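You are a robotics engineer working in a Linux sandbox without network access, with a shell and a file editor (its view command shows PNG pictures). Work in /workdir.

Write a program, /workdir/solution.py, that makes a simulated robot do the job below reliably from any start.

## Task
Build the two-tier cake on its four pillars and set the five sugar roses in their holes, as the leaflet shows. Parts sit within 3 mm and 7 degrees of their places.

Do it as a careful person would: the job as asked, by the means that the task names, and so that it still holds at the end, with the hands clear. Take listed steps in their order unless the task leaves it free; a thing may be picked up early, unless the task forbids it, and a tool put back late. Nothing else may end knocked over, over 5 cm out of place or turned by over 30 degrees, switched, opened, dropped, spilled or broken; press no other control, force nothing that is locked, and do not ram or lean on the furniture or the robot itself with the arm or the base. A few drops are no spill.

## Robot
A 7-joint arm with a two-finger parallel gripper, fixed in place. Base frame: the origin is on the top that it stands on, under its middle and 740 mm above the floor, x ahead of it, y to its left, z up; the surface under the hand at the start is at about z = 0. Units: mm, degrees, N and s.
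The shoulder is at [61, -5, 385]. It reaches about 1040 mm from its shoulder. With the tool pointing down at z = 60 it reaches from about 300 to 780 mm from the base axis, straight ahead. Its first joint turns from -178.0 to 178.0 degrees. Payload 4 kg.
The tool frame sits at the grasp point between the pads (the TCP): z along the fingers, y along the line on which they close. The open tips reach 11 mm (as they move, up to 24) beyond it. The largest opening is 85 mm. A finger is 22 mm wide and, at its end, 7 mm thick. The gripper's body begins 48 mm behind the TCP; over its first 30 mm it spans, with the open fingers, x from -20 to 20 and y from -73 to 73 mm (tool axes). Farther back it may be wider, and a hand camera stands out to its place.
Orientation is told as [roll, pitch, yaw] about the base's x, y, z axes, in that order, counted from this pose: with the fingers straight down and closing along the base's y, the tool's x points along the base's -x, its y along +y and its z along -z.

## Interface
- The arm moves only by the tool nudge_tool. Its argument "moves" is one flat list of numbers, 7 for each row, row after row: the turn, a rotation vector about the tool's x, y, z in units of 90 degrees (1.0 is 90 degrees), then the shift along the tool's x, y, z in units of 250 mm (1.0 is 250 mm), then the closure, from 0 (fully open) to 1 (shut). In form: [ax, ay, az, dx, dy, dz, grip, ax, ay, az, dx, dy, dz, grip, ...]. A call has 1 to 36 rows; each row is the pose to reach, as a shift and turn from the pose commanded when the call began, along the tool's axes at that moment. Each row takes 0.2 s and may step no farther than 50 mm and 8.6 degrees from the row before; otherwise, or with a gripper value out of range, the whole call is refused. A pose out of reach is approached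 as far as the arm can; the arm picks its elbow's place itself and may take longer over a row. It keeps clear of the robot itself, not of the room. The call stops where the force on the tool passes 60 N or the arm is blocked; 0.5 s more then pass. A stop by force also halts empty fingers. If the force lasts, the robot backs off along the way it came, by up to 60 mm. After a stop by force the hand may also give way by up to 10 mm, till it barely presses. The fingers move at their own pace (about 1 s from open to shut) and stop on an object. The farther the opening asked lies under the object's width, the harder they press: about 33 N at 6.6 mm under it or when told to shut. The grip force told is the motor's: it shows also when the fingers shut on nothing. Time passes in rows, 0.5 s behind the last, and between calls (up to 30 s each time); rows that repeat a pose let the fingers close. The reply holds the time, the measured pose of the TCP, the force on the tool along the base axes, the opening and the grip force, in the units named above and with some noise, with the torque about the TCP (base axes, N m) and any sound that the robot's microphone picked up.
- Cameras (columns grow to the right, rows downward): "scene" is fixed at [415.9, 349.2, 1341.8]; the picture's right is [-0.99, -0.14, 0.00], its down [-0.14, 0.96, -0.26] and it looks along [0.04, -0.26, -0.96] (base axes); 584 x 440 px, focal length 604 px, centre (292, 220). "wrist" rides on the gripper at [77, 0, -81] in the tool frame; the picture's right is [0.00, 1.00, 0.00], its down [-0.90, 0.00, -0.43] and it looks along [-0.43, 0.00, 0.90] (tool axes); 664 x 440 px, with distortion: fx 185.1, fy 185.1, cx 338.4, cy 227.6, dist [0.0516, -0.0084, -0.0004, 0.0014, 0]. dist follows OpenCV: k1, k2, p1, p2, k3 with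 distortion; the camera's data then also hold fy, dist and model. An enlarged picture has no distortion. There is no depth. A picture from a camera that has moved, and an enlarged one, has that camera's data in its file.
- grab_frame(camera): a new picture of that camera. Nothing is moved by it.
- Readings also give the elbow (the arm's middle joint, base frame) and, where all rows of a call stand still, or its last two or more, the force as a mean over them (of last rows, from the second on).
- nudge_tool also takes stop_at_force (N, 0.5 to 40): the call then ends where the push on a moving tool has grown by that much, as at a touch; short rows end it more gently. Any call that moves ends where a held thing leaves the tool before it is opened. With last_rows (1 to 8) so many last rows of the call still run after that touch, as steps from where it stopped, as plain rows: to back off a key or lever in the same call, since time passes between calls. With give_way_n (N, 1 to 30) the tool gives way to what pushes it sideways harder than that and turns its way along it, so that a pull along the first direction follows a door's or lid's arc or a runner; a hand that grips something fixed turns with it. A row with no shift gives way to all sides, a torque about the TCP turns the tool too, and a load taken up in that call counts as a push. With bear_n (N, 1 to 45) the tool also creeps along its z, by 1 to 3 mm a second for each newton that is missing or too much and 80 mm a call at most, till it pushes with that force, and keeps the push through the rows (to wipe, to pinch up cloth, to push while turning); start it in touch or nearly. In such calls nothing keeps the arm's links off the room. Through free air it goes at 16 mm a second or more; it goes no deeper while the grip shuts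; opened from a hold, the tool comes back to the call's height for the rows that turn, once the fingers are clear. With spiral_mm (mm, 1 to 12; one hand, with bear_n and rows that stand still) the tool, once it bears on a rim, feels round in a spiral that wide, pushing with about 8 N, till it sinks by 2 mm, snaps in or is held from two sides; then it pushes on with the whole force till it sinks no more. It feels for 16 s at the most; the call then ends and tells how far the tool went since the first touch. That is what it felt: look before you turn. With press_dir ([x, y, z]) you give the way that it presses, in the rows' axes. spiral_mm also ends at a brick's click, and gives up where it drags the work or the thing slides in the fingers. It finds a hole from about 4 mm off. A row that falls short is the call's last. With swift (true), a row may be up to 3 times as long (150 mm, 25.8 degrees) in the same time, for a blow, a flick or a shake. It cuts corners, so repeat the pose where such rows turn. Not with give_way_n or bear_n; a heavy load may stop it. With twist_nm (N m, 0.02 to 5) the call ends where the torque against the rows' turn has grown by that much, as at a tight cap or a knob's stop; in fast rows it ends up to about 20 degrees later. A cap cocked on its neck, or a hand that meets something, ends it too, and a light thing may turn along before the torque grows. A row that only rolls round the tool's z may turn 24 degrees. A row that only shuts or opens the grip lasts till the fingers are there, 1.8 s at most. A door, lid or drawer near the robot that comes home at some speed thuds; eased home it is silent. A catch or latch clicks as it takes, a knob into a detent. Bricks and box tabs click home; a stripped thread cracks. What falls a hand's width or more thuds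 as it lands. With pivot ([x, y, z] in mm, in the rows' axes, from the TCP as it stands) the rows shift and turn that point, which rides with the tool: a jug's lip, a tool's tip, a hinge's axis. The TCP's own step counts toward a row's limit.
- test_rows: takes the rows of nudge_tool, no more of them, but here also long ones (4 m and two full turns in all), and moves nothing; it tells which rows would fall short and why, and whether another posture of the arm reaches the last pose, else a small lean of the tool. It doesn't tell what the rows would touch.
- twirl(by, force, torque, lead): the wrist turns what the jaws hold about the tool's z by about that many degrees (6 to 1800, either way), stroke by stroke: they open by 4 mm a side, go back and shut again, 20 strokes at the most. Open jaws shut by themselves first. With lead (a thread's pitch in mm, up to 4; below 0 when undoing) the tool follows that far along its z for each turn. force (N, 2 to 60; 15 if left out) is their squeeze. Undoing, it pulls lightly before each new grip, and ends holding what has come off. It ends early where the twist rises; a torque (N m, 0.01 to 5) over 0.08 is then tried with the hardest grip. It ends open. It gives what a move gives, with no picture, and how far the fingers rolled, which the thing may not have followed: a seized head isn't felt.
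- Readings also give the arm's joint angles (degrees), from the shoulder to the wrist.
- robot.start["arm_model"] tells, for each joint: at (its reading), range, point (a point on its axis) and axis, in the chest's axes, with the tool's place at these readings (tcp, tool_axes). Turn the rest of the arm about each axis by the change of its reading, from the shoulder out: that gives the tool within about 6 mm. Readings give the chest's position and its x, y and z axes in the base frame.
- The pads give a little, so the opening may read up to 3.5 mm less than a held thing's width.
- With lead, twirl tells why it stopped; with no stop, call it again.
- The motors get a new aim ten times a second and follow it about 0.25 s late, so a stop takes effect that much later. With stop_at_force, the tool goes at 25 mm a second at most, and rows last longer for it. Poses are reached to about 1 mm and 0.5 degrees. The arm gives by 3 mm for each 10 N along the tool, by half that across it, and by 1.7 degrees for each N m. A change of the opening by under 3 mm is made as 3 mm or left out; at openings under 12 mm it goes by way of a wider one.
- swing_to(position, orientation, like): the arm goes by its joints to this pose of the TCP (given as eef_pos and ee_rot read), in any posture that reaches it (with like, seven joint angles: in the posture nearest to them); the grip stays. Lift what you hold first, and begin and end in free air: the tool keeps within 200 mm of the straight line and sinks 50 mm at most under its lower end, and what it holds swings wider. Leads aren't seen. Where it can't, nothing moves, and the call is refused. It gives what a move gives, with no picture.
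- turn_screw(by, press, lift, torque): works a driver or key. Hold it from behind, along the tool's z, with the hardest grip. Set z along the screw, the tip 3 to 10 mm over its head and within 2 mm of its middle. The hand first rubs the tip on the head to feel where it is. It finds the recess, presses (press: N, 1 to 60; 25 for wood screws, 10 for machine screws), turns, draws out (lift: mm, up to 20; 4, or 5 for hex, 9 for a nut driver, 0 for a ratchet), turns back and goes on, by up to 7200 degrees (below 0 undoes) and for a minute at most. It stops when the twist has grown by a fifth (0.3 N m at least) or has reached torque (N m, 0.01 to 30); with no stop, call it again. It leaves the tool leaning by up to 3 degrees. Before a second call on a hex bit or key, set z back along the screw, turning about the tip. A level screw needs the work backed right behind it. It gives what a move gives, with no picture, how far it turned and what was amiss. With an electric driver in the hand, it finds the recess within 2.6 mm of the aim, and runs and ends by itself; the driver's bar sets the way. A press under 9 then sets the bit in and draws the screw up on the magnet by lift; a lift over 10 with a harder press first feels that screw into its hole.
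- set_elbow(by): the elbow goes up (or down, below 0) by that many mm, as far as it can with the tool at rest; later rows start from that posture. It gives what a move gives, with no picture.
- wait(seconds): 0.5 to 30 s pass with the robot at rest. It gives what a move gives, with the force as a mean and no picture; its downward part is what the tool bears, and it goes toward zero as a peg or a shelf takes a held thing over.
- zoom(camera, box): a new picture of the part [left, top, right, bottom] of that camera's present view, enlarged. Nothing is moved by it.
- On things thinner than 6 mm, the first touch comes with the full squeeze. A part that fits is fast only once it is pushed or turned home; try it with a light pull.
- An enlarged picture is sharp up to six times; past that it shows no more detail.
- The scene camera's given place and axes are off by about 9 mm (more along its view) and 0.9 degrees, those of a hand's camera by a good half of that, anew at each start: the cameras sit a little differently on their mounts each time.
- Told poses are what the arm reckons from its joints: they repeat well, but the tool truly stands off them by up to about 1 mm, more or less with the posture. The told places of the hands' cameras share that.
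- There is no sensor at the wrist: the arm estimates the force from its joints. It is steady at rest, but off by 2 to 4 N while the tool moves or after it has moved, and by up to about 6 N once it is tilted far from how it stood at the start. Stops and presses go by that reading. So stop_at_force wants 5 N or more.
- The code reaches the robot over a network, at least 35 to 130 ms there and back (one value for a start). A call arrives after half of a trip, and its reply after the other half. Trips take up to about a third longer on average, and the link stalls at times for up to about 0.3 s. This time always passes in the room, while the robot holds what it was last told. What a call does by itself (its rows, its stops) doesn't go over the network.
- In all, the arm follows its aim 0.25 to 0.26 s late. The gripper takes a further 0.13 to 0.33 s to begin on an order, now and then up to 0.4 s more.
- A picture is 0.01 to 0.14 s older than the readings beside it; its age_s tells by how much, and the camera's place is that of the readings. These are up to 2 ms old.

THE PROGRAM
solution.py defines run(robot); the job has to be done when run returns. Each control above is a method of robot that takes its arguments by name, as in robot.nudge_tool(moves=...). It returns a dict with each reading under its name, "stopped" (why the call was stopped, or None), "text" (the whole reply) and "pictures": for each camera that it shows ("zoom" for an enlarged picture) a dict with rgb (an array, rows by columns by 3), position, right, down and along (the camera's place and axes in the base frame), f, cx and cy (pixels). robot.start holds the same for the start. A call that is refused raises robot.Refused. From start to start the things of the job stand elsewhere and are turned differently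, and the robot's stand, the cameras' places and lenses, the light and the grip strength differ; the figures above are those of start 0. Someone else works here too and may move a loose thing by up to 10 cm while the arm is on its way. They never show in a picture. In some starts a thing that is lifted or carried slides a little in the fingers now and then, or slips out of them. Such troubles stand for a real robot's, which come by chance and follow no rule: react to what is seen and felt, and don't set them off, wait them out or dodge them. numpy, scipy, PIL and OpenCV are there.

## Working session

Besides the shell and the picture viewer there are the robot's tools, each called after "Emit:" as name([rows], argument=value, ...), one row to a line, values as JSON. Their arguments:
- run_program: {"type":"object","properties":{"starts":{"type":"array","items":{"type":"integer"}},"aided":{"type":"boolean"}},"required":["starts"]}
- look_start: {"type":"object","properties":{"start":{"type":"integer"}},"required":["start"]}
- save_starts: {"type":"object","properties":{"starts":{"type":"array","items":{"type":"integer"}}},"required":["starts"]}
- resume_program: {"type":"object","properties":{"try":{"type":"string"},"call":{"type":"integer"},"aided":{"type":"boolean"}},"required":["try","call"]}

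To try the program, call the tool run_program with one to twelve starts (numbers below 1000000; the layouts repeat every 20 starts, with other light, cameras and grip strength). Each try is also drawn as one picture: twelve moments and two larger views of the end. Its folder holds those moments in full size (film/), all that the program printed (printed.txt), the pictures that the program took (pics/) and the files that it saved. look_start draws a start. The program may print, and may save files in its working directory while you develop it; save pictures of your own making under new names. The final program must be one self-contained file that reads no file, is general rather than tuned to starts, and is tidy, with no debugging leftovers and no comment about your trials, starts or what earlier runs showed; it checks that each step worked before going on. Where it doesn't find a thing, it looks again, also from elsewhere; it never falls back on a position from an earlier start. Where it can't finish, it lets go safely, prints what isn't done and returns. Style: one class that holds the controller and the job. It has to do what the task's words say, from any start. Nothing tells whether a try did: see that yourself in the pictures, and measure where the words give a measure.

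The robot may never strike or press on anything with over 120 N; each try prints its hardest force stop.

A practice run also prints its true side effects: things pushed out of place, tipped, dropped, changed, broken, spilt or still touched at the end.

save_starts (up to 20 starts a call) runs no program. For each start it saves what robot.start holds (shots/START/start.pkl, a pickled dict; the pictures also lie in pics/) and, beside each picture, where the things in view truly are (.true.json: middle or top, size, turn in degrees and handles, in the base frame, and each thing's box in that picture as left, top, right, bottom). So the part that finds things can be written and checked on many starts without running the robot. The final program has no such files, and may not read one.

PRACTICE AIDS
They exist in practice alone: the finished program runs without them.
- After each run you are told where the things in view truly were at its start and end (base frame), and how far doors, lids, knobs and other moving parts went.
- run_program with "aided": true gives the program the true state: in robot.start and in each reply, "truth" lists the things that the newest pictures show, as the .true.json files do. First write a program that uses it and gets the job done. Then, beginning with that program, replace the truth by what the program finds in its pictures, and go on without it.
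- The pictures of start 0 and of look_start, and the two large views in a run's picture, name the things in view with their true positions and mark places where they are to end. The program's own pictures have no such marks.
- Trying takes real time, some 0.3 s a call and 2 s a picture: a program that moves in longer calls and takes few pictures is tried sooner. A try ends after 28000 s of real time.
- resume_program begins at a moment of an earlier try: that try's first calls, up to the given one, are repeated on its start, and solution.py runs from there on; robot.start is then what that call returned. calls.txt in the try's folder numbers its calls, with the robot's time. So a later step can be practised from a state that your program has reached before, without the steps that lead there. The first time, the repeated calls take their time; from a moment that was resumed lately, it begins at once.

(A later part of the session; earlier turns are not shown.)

View /workdir/tmp/a.png

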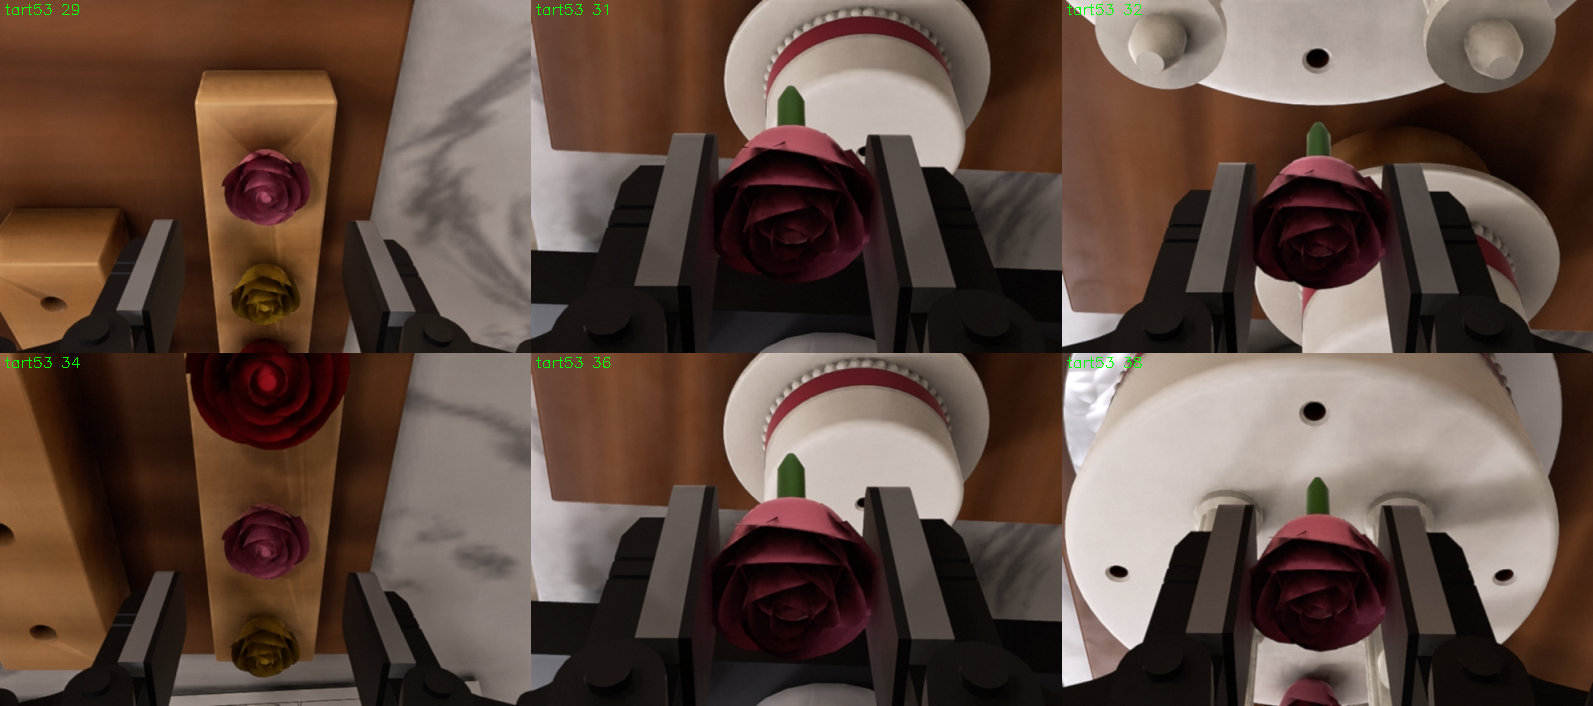

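```bash
cd /workdir && wc -l cake.py dev.py && sed -n 1,420p cake.py
```

```text
  892 cake.py
   67 dev.py
  959 total
"""Builds the two-tier cake: pillars, pink roses, yellow roses, small tier, red rose.

Everything is found in pictures. The wrist camera is calibrated on the large cake's
holes, and each part is looked at before it is gripped, in the fingers, and in its place.
Units are mm, degrees and N, in the robot's base frame unless told otherwise.
"""
from itertools import permutations, product
from types import SimpleNamespace

import cv2
import numpy as np
from scipy.optimize import least_squares
from scipy.spatial.transform import Rotation

UP = np.array([0.0, 0.0, 1.0])
TOOL_DOWN = np.diag([-1.0, 1.0, -1.0])
SHOULDER = np.array([61.0, -5.0, 385.0])
WRIST_BEHIND = 310          # from the TCP back to the wrist
WRIST_RANGE = (255, 728)    # usable distance from the shoulder to the wrist
WIDE_OPEN = 85.2

BOARD_TOP, RISER_TOP, CAKE_TOP = 12.5, 44.5, 87.5
BOARD_SIZE = np.array([600, 330])
THROAT = 1.2                # a hole's dark throat lies this far under the icing
HOLES = [(45 * k, 36 if k % 2 else 62) for k in range(8)]   # bearing, radius

# Turned shapes, as (height, radius) from the lowest point up.
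CAKE_SHAPE = [(0, 98), (10, 98), (10.01, 78.6), (17.5, 78.6), (30.8, 78.6), (71, 78.6), (75, 76)]
TIER_SHAPE = [(9.8, 62.2), (13.5, 62.2), (13.51, 42), (19.8, 42.3), (33.6, 42.3), (57.5, 42),
              (60, 39), (60.01, 3)]
PILLAR_SHAPE = [(0, 2.3), (3.5, 3.9), (50, 3.9), (50.01, 10), (53, 10), (53.01, 8), (99, 8),
                (99.01, 10), (102, 10), (102.01, 3.8), (106.5, 3.8), (110, 2)]

# Along a part from its tip: length, depth (what goes into the hole), hold (the TCP) and
# head (a rose's widest ring). rest is the tip's height in the holder, width is what the
# jaws read on the part, and lean is the hand's, which lets the camera see a rose's stem.
PILLAR = SimpleNamespace(name='pillar', length=110, depth=50, hold=80, rest=18.5,
                         width=17.2, lean=0)
PINK, YELLOW = (SimpleNamespace(name=name, length=38, depth=18, hold=43.5, head=34, rest=20.5,
                                width=26.4, lean=10) for name in ('pink rose', 'yellow rose'))
RED = SimpleNamespace(name='red rose', length=45, depth=18, hold=46.5, head=39, rest=20.5,
                      width=35.6, lean=10)
TIER = SimpleNamespace(name='small tier', length=60, depth=8, hold=41.5, width=70.5, lean=22)


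def unit(v):
    return v / np.linalg.norm(v, axis=-1, keepdims=True)


def way(bearing):
    """The level direction(s) of a bearing."""
    a = np.radians(bearing)
    return np.stack([np.cos(a), np.sin(a), 0 * a], -1)


def bearing_of(v):
    return np.degrees(np.arctan2(v[..., 1], v[..., 0]))


def wrap(angle, period=360):
    return (angle + period / 2) % period - period / 2


def at(point, z):
    return np.array([point[0], point[1], z], float)


def apart(a, b):
    """The distance of two points as seen from above."""
    return np.hypot(a[0] - b[0], a[1] - b[1])


def turn(rotvec):
    return Rotation.from_rotvec(rotvec, degrees=True).as_matrix()


def rotvec_of(matrix):
    return Rotation.from_matrix(matrix).as_rotvec(degrees=True)


def hand(bearing, lean=0):
    """Tool axes with the camera toward a bearing and the wrist leaning the same way."""
    return Rotation.from_euler('yz', [-lean, bearing + 180], degrees=True).as_matrix() @ TOOL_DOWN


def grid(centre, half, step, axes=np.eye(3)[:2]):
    ticks = np.arange(-half, half + step, step)
    return centre + ticks[None, :, None] * axes[0] + ticks[:, None, None] * axes[1]


def hole_places(centre, yaw):
    return np.array([centre + radius * way(yaw + bearing) for bearing, radius in HOLES])


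def project(view, points):
    c = (points - view.eye) @ view.axes.T
    n = c[..., :2] / np.maximum(c[..., 2:], 1)
    r2 = np.minimum((n * n).sum(-1, keepdims=True), 4.5)
    return n * (1 + view.dist[0] * r2 + view.dist[1] * r2 * r2) * view.f + view.centre


def sample(view, image, points):
    """The image's values where a 2-D array of points shows; NaN outside the picture."""
    pixels = (project(view, points) - 0.5).astype(np.float32)
    return cv2.remap(image, pixels, None, cv2.INTER_LINEAR, borderValue=(np.nan,) * 3)


def blurred(view, point, mm):
    """The picture's log colours, blurred by so many mm at that point's distance."""
    sigma = mm * view.f / max(50, (point - view.eye) @ view.axes[2])
    return cv2.GaussianBlur(view.logs, (0, 0), max(0.4, sigma))


def colours(view, points, mm):
    """Log red, green and blue on a grid of points."""
    middle = points[len(points) // 2, len(points) // 2]
    return np.moveaxis(np.nan_to_num(sample(view, blurred(view, middle, mm), points)), -1, 0)


def hide(view, shape, foot):
    """Blanks an upright turned shape out of a picture."""
    rims = np.concatenate([foot + h * UP + r * way(np.arange(0, 360, 10)) for h, r in shape])
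    if ((rims - view.eye) @ view.axes[2]).min() > 10:
        hull = cv2.convexHull(project(view, rims).astype(np.int32))
        cv2.fillConvexPoly(view.logs, hull, (np.nan,) * 3)


def tidy(mask, size):
    kernel = np.ones((size, size), np.uint8)
    closed = cv2.morphologyEx(mask.astype(np.uint8), cv2.MORPH_CLOSE, kernel)
    return cv2.morphologyEx(closed, cv2.MORPH_OPEN, kernel)


def blobs(mask, points):
    """The patches of a mask over a grid of points, with their measures in mm."""
    step = np.linalg.norm(points[0, 1] - points[0, 0])
    count, labels, stats, _ = cv2.connectedComponentsWithStats(mask.astype(np.uint8))
    for k in range(1, count):
        x, y, w, h, area = stats[k]
        if area > 8:
            rows, columns = np.nonzero(labels[y:y + h, x:x + w] == k)
            cells = (rows + y, columns + x)
            short, long = 4 * step * np.sqrt(np.abs(np.linalg.eigvalsh(np.cov(cells))))
            yield SimpleNamespace(cells=cells, centre=points[cells].mean(0), short=short,
                                  long=long, size=2 * step * np.sqrt(area / np.pi))


def outline(shape, foot, axis, eye):
    """The edges of a turned shape that an eye sees: points, and normals across the edge."""
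    heights, radii = np.array(shape, float).T
    aside = eye - foot - ((eye - foot) @ axis) * axis + 1e-6
    u = unit(aside)
    v = np.cross(axis, u)
    points, normals = [], []
    for h, r in shape:
        phi = np.linspace(0, 2 * np.pi, int(np.clip(4 * r, 8, 72)), endpoint=False)[:, None]
        radial = np.cos(phi) * u + np.sin(phi) * v
        points.append(foot + h * axis + r * radial)
        normals.append(np.cross(points[-1] - eye, np.cross(axis, radial)))
    h = np.arange(heights[0] + 1, heights[-1], 3)
    r = np.interp(h, heights, radii)
    h, r = (a[r < np.linalg.norm(aside), None] for a in (h, r))
    for side in (-1, 1):
        phi = side * np.arccos(r / np.linalg.norm(aside))
        normals.append(np.cos(phi) * u + np.sin(phi) * v)
        points.append(foot + h * axis + r * normals[-1])
    points, normals = np.concatenate(points), unit(np.concatenate(normals))
    sight = (points - foot)[:, None] + unit(eye - points)[:, None] * np.arange(1, 130, 0.7)[:, None]
    along = sight @ axis
    across = np.linalg.norm(sight - along[..., None] * axis, axis=-1)
    seen = ~(across < np.interp(along, heights, radii, left=0, right=0) - 0.15).any(1)
    return points[seen], normals[seen]


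def edge_strength(view, image, points, offsets):
    """How sharply the image changes across each point, from 0 to 1."""
    change = sample(view, image, points + offsets) - sample(view, image, points - offsets)
    change = np.linalg.norm(np.nan_to_num(change), axis=-1)
    return change / (change + 0.3)


def fit(view, shape, foot, axis, shifts, turns=(), hub=0, scales=(2, 1, 0.5), weight=None,
        squash=np.eye(3)):
    """Moves a turned shape until its edges lie on the picture's (cross-entropy search).

    shifts and turns are its freedoms, as vectors as long as the doubt about each; it turns
    about the point that lies hub up its axis. Gives foot, axis and a score from 0 to 1.
    """
    random = np.random.default_rng(0)
    shifts, turns = np.reshape(shifts, (-1, 3)), np.reshape(turns, (-1, 3))
    count = len(shifts) + len(turns)
    mean, spread = np.zeros(count), np.eye(count)

    def posed(x):
        return foot + hub * axis + x[..., :len(shifts)] @ shifts, turn(x[..., len(shifts):] @ turns)

    for stage, scale in enumerate(scales):
        middle, spin = posed(mean)
        points, normals = outline(shape, middle - hub * spin @ axis, spin @ axis, view.eye)
        image = blurred(view, middle, 0.6 * scale)
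        # Edges that are out of sight count neither for a pose nor against it.
        shown = np.isfinite(sample(view, image, points + np.reshape([-2, 2], (2, 1, 1)) * normals))
        weights = shown.all((0, 2)) * (weight(points) if weight else 1.0) + 1e-9
        points, normals = (points - middle) @ spin @ squash, normals @ spin
        for tries in (250 if stage else 80 * count * count, 250, 250, 250):
            x = random.multivariate_normal(mean, spread, tries)
            middle, spin = posed(x)
            spin = spin.transpose(0, 2, 1)
            strength = edge_strength(view, image, middle[:, None] + points @ spin,
                                     scale * normals @ spin)
            score = strength @ weights / weights.sum()
            best = np.argsort(0.001 * (x * x).sum(1) - score)[:25]
            mean, spread = x[best].mean(0), 1.5 * np.cov(x[best].T) + 1e-4 * np.eye(count)
        spread = 2 * spread + 0.003 * np.eye(count)
    middle, spin = posed(mean)
    return SimpleNamespace(tip=middle - hub * spin @ axis, axis=spin @ axis,
                           score=score[best].mean())


def find_board(view, around):
    """The rectangle round the largest brown patch: middle, bearing and size."""
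    points = grid(at(around, BOARD_TOP), 600, 4)
    red, green, blue = colours(view, points, 1)
    patch = max(blobs(tidy((red - green > 0.27) & (red - blue > 0.5), 3), points),
                key=lambda blob: blob.size, default=None)
    if patch is None or patch.size < 200:
        return None
    middle, size, bearing = cv2.minAreaRect(points[patch.cells][:, :2].astype(np.float32))
    return SimpleNamespace(middle=at(middle, BOARD_TOP), size=np.sort(size)[::-1],
                           bearing=bearing + 90 * (size[1] > size[0]))


def find_holes(view, around, half):
    """Round dark spots in white icing, placed at the height of around."""
    points = grid(around, half, 0.4)
    light = colours(view, points, 0.3)[1]
    icing = cv2.morphologyEx(light, cv2.MORPH_CLOSE, np.ones((31, 31), np.uint8))
    holes = []
    for blob in blobs(icing - light > 0.65, points):
        if 3 < blob.size < 11.5 and blob.long < min(1.5 * blob.short, 1.3 * blob.size):
            ring = blob.centre + (blob.size / 2 + 3) * way(np.arange(0, 360, 15))
            red, green, blue = np.median(np.nan_to_num(sample(view, view.logs, ring[None])[0]), 0)
            if red - blue < 0.42 and green > 3.9:
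                holes.append(blob.centre)
    return holes


def find_heads(view, around, half):
    """The heads of roses as (kind, place), placed at the height of around."""
    points = grid(around, half, 0.7)
    red, green, blue = colours(view, points, 0.8)
    tint = red + blue - 2 * green
    heads = []
    for mask in (tint > 0.65, (tint < -0.6) & (red - green > 0.12)):
        for blob in blobs(tidy(mask, 5), points):
            if 17 < blob.short < 1.18 * blob.size and blob.long < min(50, 1.7 * blob.short):
                r, g, b = (np.median(channel[blob.cells]) for channel in (red, green, blue))
                if g - b > r - g:
                    kind = YELLOW
                else:
                    redness = (np.median((red - blue)[blob.cells] / tint[blob.cells].clip(0.3))
                               - 0.82) / 0.1
                    kind = RED if redness + (blob.long - 34) / 5 > 0 else PINK
                heads.append((kind, blob.centre))
    return heads


def find_stem(view, head):
    """A point on the line of sight to the end of a rose's green stem."""
    sight = unit(head - view.eye)
    across = unit(np.cross(sight, view.axes[1]))
    points = grid(head, 42, 0.25, [across, np.cross(sight, across)])
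    red, green, blue = colours(view, points, 0.3)
    stem = max(blobs((green > red) & (2 * green - red - blue > 0.3), points),
               key=lambda blob: blob.size, default=None)
    if stem is None or stem.size < 1.5:
        return None
    spots = points[stem.cells]
    reach = (spots - head) @ unit(stem.centre - head)
    return spots[reach > reach.max() - 0.6].mean(0)


def scan_pillars(view, around, half, axis=UP):
    """Where a white column along axis stands out from the wood, as (score, tip)."""
    logs = blurred(view, around, 1.2)
    white = 2 * logs[..., 2] - logs[..., 0]
    tips = grid(around, half, 2.5)
    side = unit(np.cross(axis, tips + 80 * axis - view.eye) + 1e-6)
    score = 0
    for h in (54, 66, 78, 90, 100):
        on, left, right = (sample(view, white, tips + h * axis + k * side) for k in (0, -15, 15))
        contrast = np.nan_to_num(on - np.maximum(left, right)).clip(-1, 0.8)
        score = score + (contrast + 0.05 * np.nan_to_num(on)) / 5
    score = cv2.GaussianBlur(score, (0, 0), 1.5)
    peaks = (score == cv2.dilate(score, np.ones((13, 13), np.uint8))) & (score > 0.68)
    return sorted(zip(score[peaks], tips[peaks]), key=lambda peak: -peak[0])


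def match_holes(marks, trust):
    """The middle and yaw at which the large cake's holes fall on most of these marks."""
    model = hole_places(0, 0) @ [1, 1j, 0]
    marks = np.reshape(marks, (-1, 3)) @ [1, 1j, 0]
    best, gaps = 2.4, None
    for (p, q), a, b in product(permutations(marks, 2), model[:2], model):
        if a != b and abs(abs(q - p) - abs(b - a)) < 5:
            laid = p + (model - a) * np.exp(1j * np.angle((q - p) / (b - a)))
            gap = abs(laid[:, None] - marks)
            score = (1 - (gap.min(1) / 7) ** 2).clip(0).sum()
            if score > best:
                best, gaps = score, gap
    if gaps is None:
        return None
    hit = gaps.min(1) < 7
    chosen = gaps.argmin(1)[hit]
    model, marks, trust = model[hit], marks[chosen], np.array(trust)[chosen]
    a, p = np.average(model, weights=trust), np.average(marks, weights=trust)
    spin = np.exp(1j * np.angle(np.vdot(trust * (model - a), marks - p)))
    middle = p - a * spin
    return np.array([middle.real, middle.imag, CAKE_TOP]), np.degrees(np.angle(spin))


def find_feet(view, foot):
    """The bearing of one of the tier's four feet, from a picture of its side."""
    bearings = bearing_of(view.eye - foot) + np.arange(0, 90, 0.5)
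    feet = foot + 36 * way(bearings[:, None] + [-90, 0])
    across = unit(np.cross(UP, feet - view.eye))
    image = blurred(view, foot, 0.4)
    score = sum(edge_strength(view, image, feet + side * across + h * UP, 0.6 * across).mean(1)
                for side in (-9, 9) for h in (1, 2, 3, 4, 5)) / 10
    return bearings[score.argmax()] if score.max() > 0.42 else None


class CakeBuilder:
    """Drives the arm and does the job."""

    def __init__(self, robot):
        self.robot = robot
        self.read(robot.start)
        self.aim = (self.tcp, self.axes)
        self.closure = 0.0
        self.home = self.aim
        self.mount_camera(np.zeros(6))
        self.board = None           # its bearing points along it, away from the robot
        self.cake = self.yaw = None  # the middle of the large cake's top; a pink rose's bearing
        self.tier = None            # the point between the small tier's feet
        self.tallest = 150
        self.spare = {}             # by name: where parts were last seen waiting
        self.held = None            # the part in the fingers, with tip and axis in tool axes

    # The arm

    def read(self, reply):
        self.tcp = np.array(reply['eef_pos'], float)
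        self.axes = Rotation.from_euler('xyz', reply['ee_rot'], degrees=True).as_matrix() @ TOOL_DOWN
        self.width, self.squeeze = reply['width'], reply['grasp_force']
        self.stopped = reply['stopped']
        self.still = False

    def wait(self, seconds=0.5):
        self.read(self.robot.wait(seconds=seconds))
        self.still = True

    def nudge(self, tcp, axes, step, **options):
        """One straight move in rows of up to step mm. Tells whether it arrived."""
        shift = (tcp - self.aim[0]) @ self.aim[1]
        spin = rotvec_of(self.aim[1].T @ axes)
        rows = int(np.clip(np.ceil(max(np.linalg.norm(shift) / step, np.linalg.norm(spin) / 7)), 1, 36))
        moves = [float(value) for k in range(1, rows + 1)
                 for value in (*(spin * k / rows / 90), *(shift * k / rows / 250), self.closure)]
        self.read(self.robot.nudge_tool(moves=moves, **options))
        if self.stopped or np.linalg.norm(self.tcp - tcp) > 3:
            self.aim = (self.tcp, self.axes)
            return False
        # Rows count from the commanded pose, so that is tracked, drawn gently to the readings.
        self.aim = (tcp + (self.tcp - tcp) / 4, turn(rotvec_of(self.axes @ axes.T) / 4) @ axes)
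        return True

    def move(self, tcp, axes=None, step=30):
        """A move through free air, taken up again where it ends early without a collision."""
        axes = self.aim[1] if axes is None else axes
        for _ in range(3):
            if self.nudge(tcp, axes, step):
                return True
            if self.stopped and 'held thing' not in self.stopped:
                break
        return False

    def lower(self, tcp, axes, step, fragile_at=None):
        """A move that ends at a touch. Gives the distance that was left.

        The force reading is rough, so a touch is believed when it comes twice at one depth,
        or at once at the TCP height fragile_at, where soft cake may be in the way.
        """
        touches = []
        while len(touches) < 6 and not self.nudge(tcp, axes, step, stop_at_force=8):
            left = np.linalg.norm(tcp - self.tcp)
            if (left < 2.5 or any(abs(left - other) < 1.5 for other in touches)
                    or fragile_at is not None and abs(self.tcp[2] - fragile_at) < 4.5):
                break
            touches.append(left)
            self.move(self.tcp + 4 * unit(self.tcp - tcp), step=4)
        return np.linalg.norm(tcp - self.tcp)

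    def jaws(self, width):
        self.closure = float(np.clip(1 - width / WIDE_OPEN, 0, 1))
        self.nudge(*self.aim, 1)

    def rise(self, height, step=15):
        self.move(self.reachable(self.aim[0] + height * UP, self.aim[1]), step=step)

    @staticmethod
    def reachable(tcp, axes):
        """That point, lowered if the arm can't reach so high there."""
        wrist = tcp - WRIST_BEHIND * axes[:, 2] - SHOULDER
        ceiling = np.sqrt(max(0, WRIST_RANGE[1] ** 2 - wrist[:2] @ wrist[:2]))
        return tcp - UP * np.clip(wrist[2] - ceiling, 0, max(0, tcp[2] - 200))

    def travel(self, tcp, axes, step=30):
        """Up, over everything on the board, and down."""
        hangs = max(25, -(self.axes @ self.held.tip)[2]) if self.held else 25
```

```bash
cd /workdir && sed -n 420,1000p cake.py
```

```text
        hangs = max(25, -(self.axes @ self.held.tip)[2]) if self.held else 25
        safe = self.tallest + 15 + hangs
        if self.tcp[2] < safe - 2:
            self.rise(safe - self.tcp[2], min(step, 20))
        above = self.reachable(at(tcp, max(safe, tcp[2])), axes)
        stations = [(above, axes), (self.reachable(tcp, axes), axes)]
        if np.linalg.norm(rotvec_of(self.axes.T @ axes)) > 120:
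            halfway = (self.tcp + above) / 2
            stations.insert(0, (halfway, hand(bearing_of(halfway - SHOULDER))))
        for place, attitude in stations[:None if tcp[2] < above[2] - 0.1 else -1]:
            if not self.move(place, attitude, step) and np.linalg.norm(self.tcp - place) > 15:
                raise RuntimeError('the arm could not get to where it had to go')

    # The camera

    @staticmethod
    def view_of(picture, mount):
        u, _, v = np.linalg.svd([picture['right'], picture['down'], picture['along']])
        return SimpleNamespace(logs=np.log(picture['rgb'].astype(np.float32) + 4),
                               eye=picture['position'] + mount[:3] @ u @ v,
                               axes=turn(mount[3:]) @ u @ v, f=picture['f'],
                               centre=np.array([picture['cx'], picture['cy']]),
                               dist=picture.get('dist', (0, 0)))

    def mount_camera(self, mount):
        """Notes the wrist camera's shift and turn from its told place; lens is it in tool axes."""
        self.mount = mount
        self.lens = self.view_of(self.robot.start['pictures']['wrist'], mount)
        self.lens.eye = (self.lens.eye - self.home[0]) @ self.home[1]
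        self.lens.axes = self.lens.axes @ self.home[1]

    def look(self, targets=None, margin=0):
        """A wrist picture: all of it, or enlarged to so many mm round one or more points."""
        if not self.still:
            self.wait()
        if targets is None:
            return self.view_of(self.robot.grab_frame(camera='wrist')['pictures']['wrist'], self.mount)
        targets = (np.reshape(targets, (-1, 1, 3)) - self.tcp) @ self.axes
        pixels = project(self.lens, targets + margin * np.r_[self.lens.axes[:2], -self.lens.axes[:2]])
        size = np.array(self.lens.logs.shape[1::-1])
        low, high = (corner.clip(0, size) for corner in (pixels.min((0, 1)), pixels.max((0, 1))))
        half = size / 2 * max(1 / 6, *(high - low) / size)
        middle = np.clip((low + high) / 2, half, size - half)
        box = [float(edge) for edge in (*(middle - half), *(middle + half))]
        return self.view_of(self.robot.zoom(camera='wrist', box=box)['pictures']['zoom'], self.mount)

    def look_down_on(self, target, height, axes, half, step=30):
        """Brings the camera so far over a target, as nearly straight above as it can see."""
        eye = target + height * unit(UP - 1.5 * axes[:, 2])
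        self.travel(eye - axes @ self.lens.eye, axes, step)
        return self.look(target, half)

    # Finding things

    def on_board(self, point, margin=0):
        offset = way(self.board.bearing + np.array([0, 90])) @ (point - self.board.middle)
        return (abs(offset) < BOARD_SIZE / 2 + margin).all()

    def survey(self):
        """Finds the board and the large cake, and leaves the arm in a roomy posture."""
        self.move(at(self.tcp, 390))
        sightings = [find_board(self.view_of(picture, self.mount), 400 * way(0))
                     for picture in self.robot.start['pictures'].values()]
        guesses = [board.middle for board in sorted(filter(None, sightings),
                                                    key=lambda board: -board.size.prod())]
        for k, guess in enumerate(guesses + [450 * way(a) for a in (0, 40, -20)]):
            outward = bearing_of(guess - SHOULDER)
            guess = SHOULDER + np.clip(apart(guess, SHOULDER), 330, 520) * way(outward)
            self.move(at(guess, 380))
            if k == 0:
                self.read(self.robot.swing_to(position=[float(v) for v in at(guess, 380)],
                                              orientation=[0, 0, float(wrap(outward + 180))],
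                                              like=[float(outward), 20, 0, 90, 0, 70, 0]))
                self.aim = (at(guess, 380), hand(outward))
            self.move(at(guess, 340), hand(outward + 90))
            self.board = find_board(self.look(), guess)
            if self.board and (abs(self.board.size - BOARD_SIZE) < 50).all():
                self.board.bearing = outward + wrap(self.board.bearing - outward, 180)
                if self.spot_cake(self.look(self.board.middle, 200), self.board.middle, 200):
                    return
        raise RuntimeError('the board with the large cake was not found')

    def spot_cake(self, view, around, half):
        """Takes the large cake's place from its rose and pillar holes, or the roses in them."""
        holes = find_holes(view, at(around, CAKE_TOP - THROAT), half)
        heads = [place for _, place in
                 find_heads(view, at(around, CAKE_TOP + PINK.head - PINK.depth), half)]
        match = match_holes(holes + heads, [1] * len(holes) + [0.1] * len(heads))
        if match:
            before = self.board.bearing if self.yaw is None else self.yaw
            self.cake, self.yaw = match[0], before + wrap(match[1] - before, 90)
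        return bool(match)

    def watch_cake(self, axes, step=30):
        """Looks down on the large cake, from higher up if need be, and notes where it is."""
        for around, height, half in ((self.cake, 250, 110), (self.cake, 330, 200),
                                     (self.board.middle, 350, 280)):
            view = self.look_down_on(at(around, CAKE_TOP), height, axes, half, step)
            if self.spot_cake(view, around, half):
                if apart(self.cake, around) > 15:
                    view = self.look_down_on(self.cake, 250, axes, 110, step)
                    self.spot_cake(view, self.cake, 110)
                return view
        raise RuntimeError('the large cake was not found again')

    def calibrate(self):
        """Finds how the wrist camera really sits, from four views of the cake's holes."""
        for _ in range(3):
            outward = bearing_of(self.cake - SHOULDER)
            sights = []
            for bearing, lean, z in ((80, 0, 175), (0, 0, 250), (0, 22, 190), (-80, 0, 175)):
                self.travel(at(self.cake, z), hand(outward + bearing, lean))
                view = self.look(self.cake, 95)
                if self.spot_cake(view, self.cake, 100):
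                    for hole in find_holes(view, self.cake - THROAT * UP, 75):
                        gaps = np.linalg.norm(hole_places(self.cake, self.yaw) - hole, axis=1)
                        if gaps.min() < 5:
                            sights.append((gaps.argmin(), view.eye, view.axes,
                                           unit(view.axes @ (hole - view.eye))))
            if len(sights) >= 22:
                index, eyes, axes, rays = map(np.array, zip(*sights))

                def misses(x):
                    holes = np.einsum('nij,nj->ni', axes, hole_places(x[6:9], x[9])[index] - eyes)
                    return np.r_[np.cross((holes - x[:3]) @ turn(x[3:6]).T, rays).ravel(), x[:6] / 50]

                solution = least_squares(misses, np.r_[np.zeros(6), self.cake, self.yaw])
                if solution.fun.std() < 0.2:
                    self.mount_camera(solution.x[:6])
                    self.cake = at(solution.x[6:8], CAKE_TOP)
                    return
            self.watch_cake(hand(outward))
        raise RuntimeError('the camera could not be calibrated')

    def overviews(self):
        """Pictures of the whole board, from one place after another."""
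        along, across = way(self.board.bearing), way(self.board.bearing + 90)
        for ahead, aside in ((60, 60), (150, -30), (-80, 60), (150, 110), (0, -40)):
            target = self.board.middle + ahead * along + aside * across
            self.look_down_on(target, 390, hand(self.board.bearing + 90), 0)
            yield self.look(target - 40 * across, 260)

    def standing(self, kind, view, around, half):
        """The tips of the parts of a kind that wait in their holder."""
        if kind is PILLAR:
            hide(view, [(0, 102), (10, 102), (78, 84)], at(self.cake, BOARD_TOP))
            tips = [fit(view, PILLAR_SHAPE, tip, UP, 4 * np.eye(3)[:2], scales=(2, 1),
                        weight=lambda points: 1.0 * (points[:, 2] > 50))
                    for _, tip in scan_pillars(view, at(around, kind.rest), half)
                    if self.on_board(tip)]
            tips = [found.tip for found in tips if found.score > 0.47]
        else:
            tips = [at(place, kind.rest) for other, place in
                    find_heads(view, at(around, kind.rest + kind.head), half) if other is kind]
        return [tip for tip in tips if self.on_board(tip) and apart(tip, self.cake) > 112]

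    def next_part(self, kind):
        """The tip of a waiting part; the one nearest the open side of the board comes first."""
        if not self.spare.get(kind.name):
            for view in self.overviews():
                self.spare = {other.name: self.standing(other, view, self.board.middle, 320)
                              for other in (PINK, YELLOW, RED, PILLAR)
                              if other is not PILLAR or kind is PILLAR}
                if self.spare[kind.name]:
                    break
            else:
                raise RuntimeError(f'no {kind.name} was found')
        self.spare[kind.name].sort(key=lambda tip: tip @ way(self.board.bearing + 90))
        return self.spare[kind.name].pop()

    # A part in the fingers

    def holding(self):
        if self.held.kind is TIER:
            return self.squeeze > 1.5
        return self.squeeze > 5 and abs(self.width - self.held.kind.width) < 6

    def note_held(self, kind, tip, axis):
        self.held = SimpleNamespace(kind=kind, tip=(tip - self.tcp) @ self.axes, axis=axis @ self.axes)

    def held_now(self):
        """The held part's tip and axis in the base frame."""
        return self.tcp + self.axes @ self.held.tip, self.axes @ self.held.axis

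    def upright(self, bearing):
        """Tool axes toward a bearing that hold the part upright."""
        axes = hand(bearing)
        return Rotation.align_vectors([UP], [axes @ self.held.axis])[0].as_matrix() @ axes

    def pose_for(self, tip, bearing):
        axes = self.upright(bearing)
        return tip - axes @ self.held.tip, axes

    def look_at_held(self, *also):
        kind, (tip, axis) = self.held.kind, self.held_now()
        if kind is TIER:
            return self.look(tip + 30 * axis, 80)
        return self.look([tip, tip + kind.length * axis, *also], 16)

    def measure_held(self, view, doubt):
        """Finds how the part sits between the pads. Gives how far its tip was off."""
        kind, (tip, axis) = self.held.kind, self.held_now()
        jaw = self.axes[:, 1]
        ahead = np.cross(jaw, axis)
        shifts, turns = [doubt * ahead, doubt * axis, 0.7 * jaw], [doubt * jaw, 0.3 * ahead]
        if kind is PILLAR:
            def weight(points):
                local = (points - self.tcp) @ self.axes
                beside_pads = (abs(local[:, 1]) > 7) & (local[:, 2] > -15)
                return ~beside_pads * (1 + 3 * np.exp(-np.linalg.norm(points - tip, axis=1) / 12))
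            found = fit(view, PILLAR_SHAPE, tip, axis, shifts, turns, kind.hold, (0.8, 0.5, 0.3), weight)
        elif kind is TIER:
            squash = np.eye(3) - (1 - self.width / 84.5) * np.outer(jaw, jaw)
            found = fit(view, TIER_SHAPE, tip, axis, shifts, turns, kind.hold, (1.5, 0.8, 0.5),
                        squash=squash)
        else:
            stem = find_stem(view, tip + kind.head * axis)
            if stem is None:
                return 0
            ray = stem - view.eye
            found = SimpleNamespace(tip=view.eye + ray * ((tip - view.eye) @ axis) / (ray @ axis),
                                    axis=axis, score=1)
        if found.score < 0.4:
            return np.inf
        self.note_held(kind, found.tip, found.axis)
        return np.linalg.norm(np.cross(found.tip - tip, axis))

    def release(self):
        """Opens gently and draws the hand away."""
        if self.held.kind is TIER:
            self.jaws(77)
            self.jaws(WIDE_OPEN)
            self.rise(50, 4)
        else:
            self.jaws(self.held.kind.width + 14)
            self.rise(70)
        self.held = None

    # Pillars and roses

    def fetch(self, kind):
        """Takes a part out of its holder. Tells whether it is in the fingers."""
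        tip = self.next_part(kind)
        axes = hand(self.board.bearing + 90, kind.lean)
        self.closure = 1 - (kind.width + 20) / WIDE_OPEN
        for _ in range(3):
            self.travel(tip + (kind.length + 34) * UP, axes)
            view = self.look(tip + 0.6 * kind.length * UP, 60)
            expected = tip
            tip = min(self.standing(kind, view, tip, 45), key=lambda other: apart(other, expected),
                      default=None)
            if tip is None:
                break
            if apart(tip, expected) < 6:
                grip = tip + kind.hold * UP
                self.move(at(grip, self.aim[0][2]), axes)
                if self.lower(grip, axes, 8) < 4:
                    self.jaws(0)
                    self.note_held(kind, tip, UP)
                    self.origin = (tip, self.board.bearing + 90)
                    self.rise(40, 10)
                    if self.holding():
                        return True
                    self.release()
                break
        self.spare = {}
        return False

    def insert(self, watch, bearing):
        """Sets the held part in a hole. watch(axes) looks the target over and gives its mouth."""
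        kind = self.held.kind
        for attempt in range(6):
            mouth = watch(self.upright(bearing))
            if not self.holding():
                break
            if self.measure_held(self.look_at_held(), 2.5) > 2.5:
                self.measure_held(self.look_at_held(), 2.5)
            self.travel(*self.pose_for(mouth + 28 * UP, bearing))
            view = self.look_at_held(mouth)
            hole = min(find_holes(view, mouth - THROAT * UP, 15), key=lambda h: apart(h, mouth),
                       default=None)
            if hole is None or not self.holding():
                continue
            mouth = hole + THROAT * UP
            hide(view, [(0, 5.5)], mouth)
            measured = self.held
            if self.measure_held(view, 1.5) > 1.5 and kind is PILLAR:
                if attempt % 2 == 0:
                    continue
                self.held = measured
            touch, axes = self.pose_for(mouth, bearing)
            self.move(touch + 12 * UP, axes, 10)
            if self.lower(touch - (kind.depth - 1) * UP, axes, 4, touch[2]) < 5:
                self.release()
                return self.seated(kind, mouth)
            self.rise(touch[2] + 25 - self.tcp[2], 8)
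        if self.holding():
            raise RuntimeError(f'the {kind.name} would not go into its hole')
        self.release()
        return False

    def seated(self, kind, mouth):
        """Whether a part is seen standing in a hole."""
        tip = mouth - kind.depth * UP
        view = self.look(tip + 0.75 * kind.length * UP, 60)
        if kind is PILLAR:
            return not any(apart(hole, mouth) < 5 for hole in find_holes(view, mouth, 10))
        return any(apart(place, mouth) < 6 for _, place in find_heads(view, tip + kind.head * UP, 45))

    def fill(self, kind, watch, bearing):
        for _ in range(5):
            if self.fetch(kind) and self.insert(watch, bearing):
                return
        raise RuntimeError(f'the {kind.name} could not be set in its hole')

    def fill_cake_hole(self, kind, index):
        def watch(axes):
            self.watch_cake(axes)
            return hole_places(self.cake, self.yaw)[index]

        # The jaws close along the circle of holes, with the camera off the leaflet's side.
        self.fill(kind, watch, self.yaw + 90 - (90 - HOLES[index][0]) % 180)

    # The small tier

    def spot_tier(self, view, around, half, heights):
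        """The small tier, by the hole in its top, standing at one of these heights."""
        found = [fit(view, TIER_SHAPE, at(hole, z), UP, np.diag([2, 2, 0.7]))
                 for z in heights for hole in find_holes(view, at(around, z + TIER.length - THROAT), half)
                 if self.on_board(hole) and (z > CAKE_TOP or apart(hole, self.cake) > 130)]
        best = max(found, key=lambda tier: tier.score, default=None)
        return best.tip if best and best.score > 0.38 else None

    def tier_axes(self, foot, bearing):
        """Tool axes over the tier, leaning enough for the wrist to stay off the shoulder."""
        for lean in range(TIER.lean, 36, 3):
            axes = hand(bearing, lean)
            wrist = foot + TIER.hold * UP - WRIST_BEHIND * axes[:, 2]
            if np.linalg.norm(wrist - SHOULDER) > WRIST_RANGE[0]:
                break
        return axes

    def find_tier(self):
        """The waiting tier's place, and the bearing of one of its feet."""
        for view in self.overviews():
            foot = self.spot_tier(view, self.board.middle, 330, (RISER_TOP, BOARD_TOP))
            if foot is None:
                continue
            for side in (75, 60):
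                bearing = self.board.bearing + side
                self.closure = 1.0
                self.travel(at(foot + 135 * way(bearing), 200), hand(bearing, 30))
                seen = self.spot_tier(self.look(foot + 35 * UP, 90), foot, 10, [foot[2]])
                self.move(at(foot + 135 * way(bearing), 105), hand(bearing, 62))
                view = self.look(foot + 20 * UP, 45)
                self.move(at(foot + 135 * way(bearing), 200), hand(bearing, 30))
                beside = fit(view, TIER_SHAPE, foot, UP, np.diag([2, 2, 0.7]))
                feet = find_feet(view, beside.tip) if beside.score > 0.36 else None
                if feet is not None:
                    return foot, feet
        raise RuntimeError('the small tier was not found')

    def settle(self):
        """Gives the soft cake time to yield, until the grip's readings are steady."""
        steady = 0
        for _ in range(16):
            width, squeeze = self.width, self.squeeze
            self.wait(1)
            steady = steady + 1 if abs(self.width - width) < 0.4 and abs(self.squeeze - squeeze) < 0.7 else 0
            if steady == 2:
                break

    def grip_tier(self, foot, feet):
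        """Lifts the tier by its sides, the jaws in line with two feet. Tells whether it came."""
        outward = bearing_of(foot - SHOULDER)
        bearing = outward + wrap(feet - outward, 90)
        axes = self.tier_axes(foot, bearing)
        self.closure = 0.0
        self.travel(foot + 92 * UP, axes)
        seen = self.spot_tier(self.look(foot + 35 * UP, 75), foot, 12, [foot[2]])
        if seen is None or apart(seen, foot) > 5:
            return False
        foot = at(seen, foot[2])
        self.move(foot + 80 * UP, axes, 10)
        if self.lower(foot + TIER.hold * UP, axes, 4) > 3:
            self.rise(50, 4)
            return False
        self.jaws(TIER.width)
        self.note_held(TIER, foot, UP)
        self.origin = (foot, bearing)
        self.settle()
        self.rise(6, 2)
        self.settle()
        if self.holding() and self.measure_held(self.look_at_held(), 3) < 5:
            if self.held_now()[0][2] > foot[2] + 2:
                return True
        self.lower(*self.pose_for(foot + UP, bearing), 2)
        self.release()
        return False

    def pins(self):
        """Checks the four pillars, and gives the point midway between their pins."""
        view = self.watch_cake(hand(self.board.bearing + 45))
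        self.cake = at(fit(view, CAKE_SHAPE, at(self.cake, BOARD_TOP), UP, 2 * np.eye(3)[:2]).tip, CAKE_TOP)
        return self.cake + (PILLAR.length - PILLAR.depth) * UP

    def set_tier(self):
        for _ in range(5):
            foot, feet = self.find_tier()
            pins = self.pins()
            if not self.grip_tier(foot, feet):
                continue
            bearing = self.origin[1] + wrap(self.yaw + 45 - self.origin[1], 90)
            self.travel(*self.pose_for(pins + 18 * UP, bearing), 12)
            if self.holding():
                self.measure_held(self.look_at_held(), 3)
                self.move(*self.pose_for(pins + 12 * UP, bearing), 4)
                self.move(*self.pose_for(pins + UP, bearing), 4)
            self.release()
            self.tallest = 202
            seat = pins - TIER.depth * UP
            self.tier = self.spot_tier(self.look(seat + 35 * UP, 85), seat, 30, [seat[2]])
            if self.tier is not None and apart(self.tier, seat) < 3.5:
                return
            break
        raise RuntimeError('the small tier could not be seated')

    def crown(self):
        def watch(axes):
            for height, half in ((170, 80), (230, 170)):
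                view = self.look_down_on(self.tier + TIER.length * UP, height, axes, half)
                holes = find_holes(view, self.tier + (TIER.length - THROAT) * UP, half)
                if holes:
                    self.tier = at(min(holes, key=lambda hole: apart(hole, self.tier)), self.tier[2])
                    return self.tier + TIER.length * UP
            raise RuntimeError('the hole in the small tier was not found')

        self.fill(RED, watch, self.board.bearing + 45)
        self.tallest = 230

    # The job

    def let_go(self):
        """Puts what is held back where it came from."""
        if self.held and self.holding():
            tip, bearing = self.origin
            self.travel(*self.pose_for(tip + 45 * UP, bearing), 15)
            self.lower(*self.pose_for(tip + UP, bearing), 4)
        if self.held:
            self.release()

    def run(self):
        steps = [('finding the cake', self.survey), ('calibrating the camera', self.calibrate)]
        for kind, holes in ((PILLAR, (3, 5, 1, 7)), (PINK, (4, 0)), (YELLOW, (2, 6))):
            steps += [(f'{kind.name} {n}', lambda kind=kind, hole=hole: self.fill_cake_hole(kind, hole))
                      for n, hole in enumerate(holes, 1)]
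        steps += [(TIER.name, self.set_tier), (RED.name, self.crown)]
        try:
            while steps:
                steps[0][1]()
                steps.pop(0)
            print('The cake is built.')
        except (RuntimeError, self.robot.Refused) as trouble:
            print(f'Stopped: {trouble}. Not done: {", ".join(name for name, _ in steps)}.')
            try:
                self.let_go()
            except (RuntimeError, self.robot.Refused) as trouble:
                print(f'The part could not be put back: {trouble}.')
        self.rise(max(0, 330 - self.tcp[2]))


def run(robot):
    CakeBuilder(robot).run()
```

```bash
cd /workdir && cat dev.py mi.py; ls runs | tail -30
```

```text
# ---- development wrapper
import traceback, pickle
STATES = open('states.pkl', 'wb')
np.set_printoptions(precision=1, suppress=True, linewidth=200)
LOG = open('log.txt', 'w')
def log(*a, loud=False):
    print(*a, file=LOG, flush=True)
    if loud: print(*a)
class Spy:
    def __init__(s, r):
        s.r = r; s.start = r.start; s.Refused = r.Refused; s.truth = r.start.get('truth') or []; s.t = 0; s.n = 0; s.pics = 0; s.last = {}
    def __getattr__(s, name):
        def call(**kw):
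            x = getattr(s.r, name)(**kw); s.n += 1; s.t = x.get('t', s.t)
            if x.get('pictures'):
                s.truth = x.get('truth') or []; s.pics += 1
                for t in s.truth:
                    if any(k in t['name'] for k in ('large', 'holder', 'riser', 'board')):
                        o = s.last.get(t['name'])
                        if o and (apart(o['centre'], t['centre']) > 3 or abs(wrap(o['yaw'] - t['yaw'], 90)) > 3): log('MOVED', s.n, t['name'], o['centre'], o['yaw'], t['centre'], t['yaw'], loud=True)
                        s.last[t['name']] = t
            if 'eef_pos' in x and name != 'wait': log('   ', s.n, name, s.t, x['eef_pos'], x['width'], x['grasp_force'], x['contact_force'], (x['stopped'] or '')[:60])
            if x.get('stopped'): log('STOP', s.n, s.t, x['eef_pos'], x['width'], x['grasp_force'], x['contact_force'], x['stopped'][:28], loud='asked' not in x['stopped'])
            if any(k in x.get('text', '') for k in ('thud', 'heard', 'sound')): log('SOUND', s.n, x['text'][-120:].replace('\n', ' '), loud=True)
            return x
        return call
class Dev(CakeBuilder):
    def true(s, name, X):
        name = {'pillar': 'cake pillar', 'small tier': 'small'}.get(name, name.replace(' rose', ' sugar'))
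        T = [t for t in s.robot.truth if name in t['name']]
        return min(T, key=lambda t: np.linalg.norm(t['centre'] - X)) if T else None
    def err(s, kind, tip, axis=UP):
        c = tip + axis * kind.length / 2; t = s.true(kind.name, c)
        return (c - t['centre'], t['tilt'], t['yaw']) if t else (np.zeros(3), -1, 0)
    def calibrate(s):
        super().calibrate(); log('mount', [round(float(v), 3) for v in s.mount], s.cake, s.yaw)
    def measure_held(s, view, doubt):
        st = dict(pic=s.robot.pics, tcp=s.tcp, axes=s.axes, tip=s.held.tip, axis=s.held.axis, kind=s.held.kind.name, mount=s.mount, width=s.width, truth=s.robot.truth, doubt=doubt); pickle.dump(st, STATES); STATES.flush()
        d = super().measure_held(view, doubt); tip, ax = s.held_now(); e, tilt, yaw = s.err(s.held.kind, tip, ax)
        log('held', s.robot.n, 'pic', s.robot.pics, s.held.kind.name, 'd %.1f' % d, s.held.tip, np.degrees(ax[:2]), 'err', e, tilt, s.width, loud=d > 2.5 or np.abs(e).max() > 2.6 or tilt > 3)
        return d
    def seated(s, kind, mouth):
        ok = super().seated(kind, mouth); e, tilt, _ = s.err(kind, mouth - kind.depth * UP)
        log('seated', s.robot.n, kind.name, ok, e, tilt, loud=not ok or np.abs(e).max() > 2.5 or tilt > 3); return ok
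    def fetch(s, kind):
        ok = super().fetch(kind); log('fetch', s.robot.n, kind.name, ok, s.width, loud=not ok); return ok
    def next_part(s, kind):
        n = s.robot.pics; p = super().next_part(kind); log('next', s.robot.n, kind.name, p, {k: len(v) for k, v in s.spare.items()}, loud=s.robot.pics > n + 2); return p
    def lower(s, *a):
        left = super().lower(*a); log('lower', s.robot.n, 'left %.1f' % left, s.tcp, loud=left > 2); return left
    def find_tier(s):
        foot, feet = super().find_tier(); e, _, yaw = s.err(TIER, foot); log('tier', s.robot.n, foot, e, 'feet err %.1f' % wrap(feet - yaw - 45, 90)); return foot, feet
    def grip_tier(s, *a):
        ok = super().grip_tier(*a); log('grip_tier', s.robot.n, ok, s.width, s.squeeze, loud=not ok); return ok
    def pins(s):
        p = super().pins(); t = s.true('large', p)
        if t: log('pins', s.robot.n, (p - t['centre'])[:2], '%.1f' % wrap(s.yaw - t['yaw'], 90))
        return p
    def spot_tier(s, *a):
        p = super().spot_tier(*a); log('spot_tier', s.robot.n, 'pic', s.robot.pics, p, s.err(TIER, p) if p is not None else ''); return p
def run(robot):
    d = Dev(Spy(robot))
    try: d.run()
    except Exception: traceback.print_exc()
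    print('t', d.robot.t, 'calls', d.robot.n, 'pics', d.robot.pics)
import sys,glob,cv2,numpy as np
def pic(run,k): return sorted(f for f in glob.glob('runs/%s/pics/*.png'%run) if '/000_' not in f)[int(k)-1]
if __name__=='__main__':
  run,nc,sc=sys.argv[1],int(sys.argv[2]),float(sys.argv[3]); ims=[]
  for k in sys.argv[4:]:
    r=run
    if ':' in k: r,k=k.split(':')
    im=cv2.imread(pic(r,k)); im=cv2.resize(im,None,fx=sc,fy=sc,interpolation=cv2.INTER_AREA if sc<1 else cv2.INTER_CUBIC)
    cv2.putText(im,r[-6:]+' '+k,(4,14),0,0.5,(0,255,0),1); ims.append(im)
  from ds import sheet
  sheet(ims,nc)
025_start24
025_start25
025_start26
025_start28
025_start29
025_start39
026_start0
027_start0
028_start0
029_start0
030_start0
031_start0
032_start0
033_start0
034_start0
035_start0
036_start0
037_start0
038_start0
039_start0
040_start0
041_start0
042_start42
042_start45
043_start42
043_start44
043_start46
043_start48
043_start51
043_start53
```

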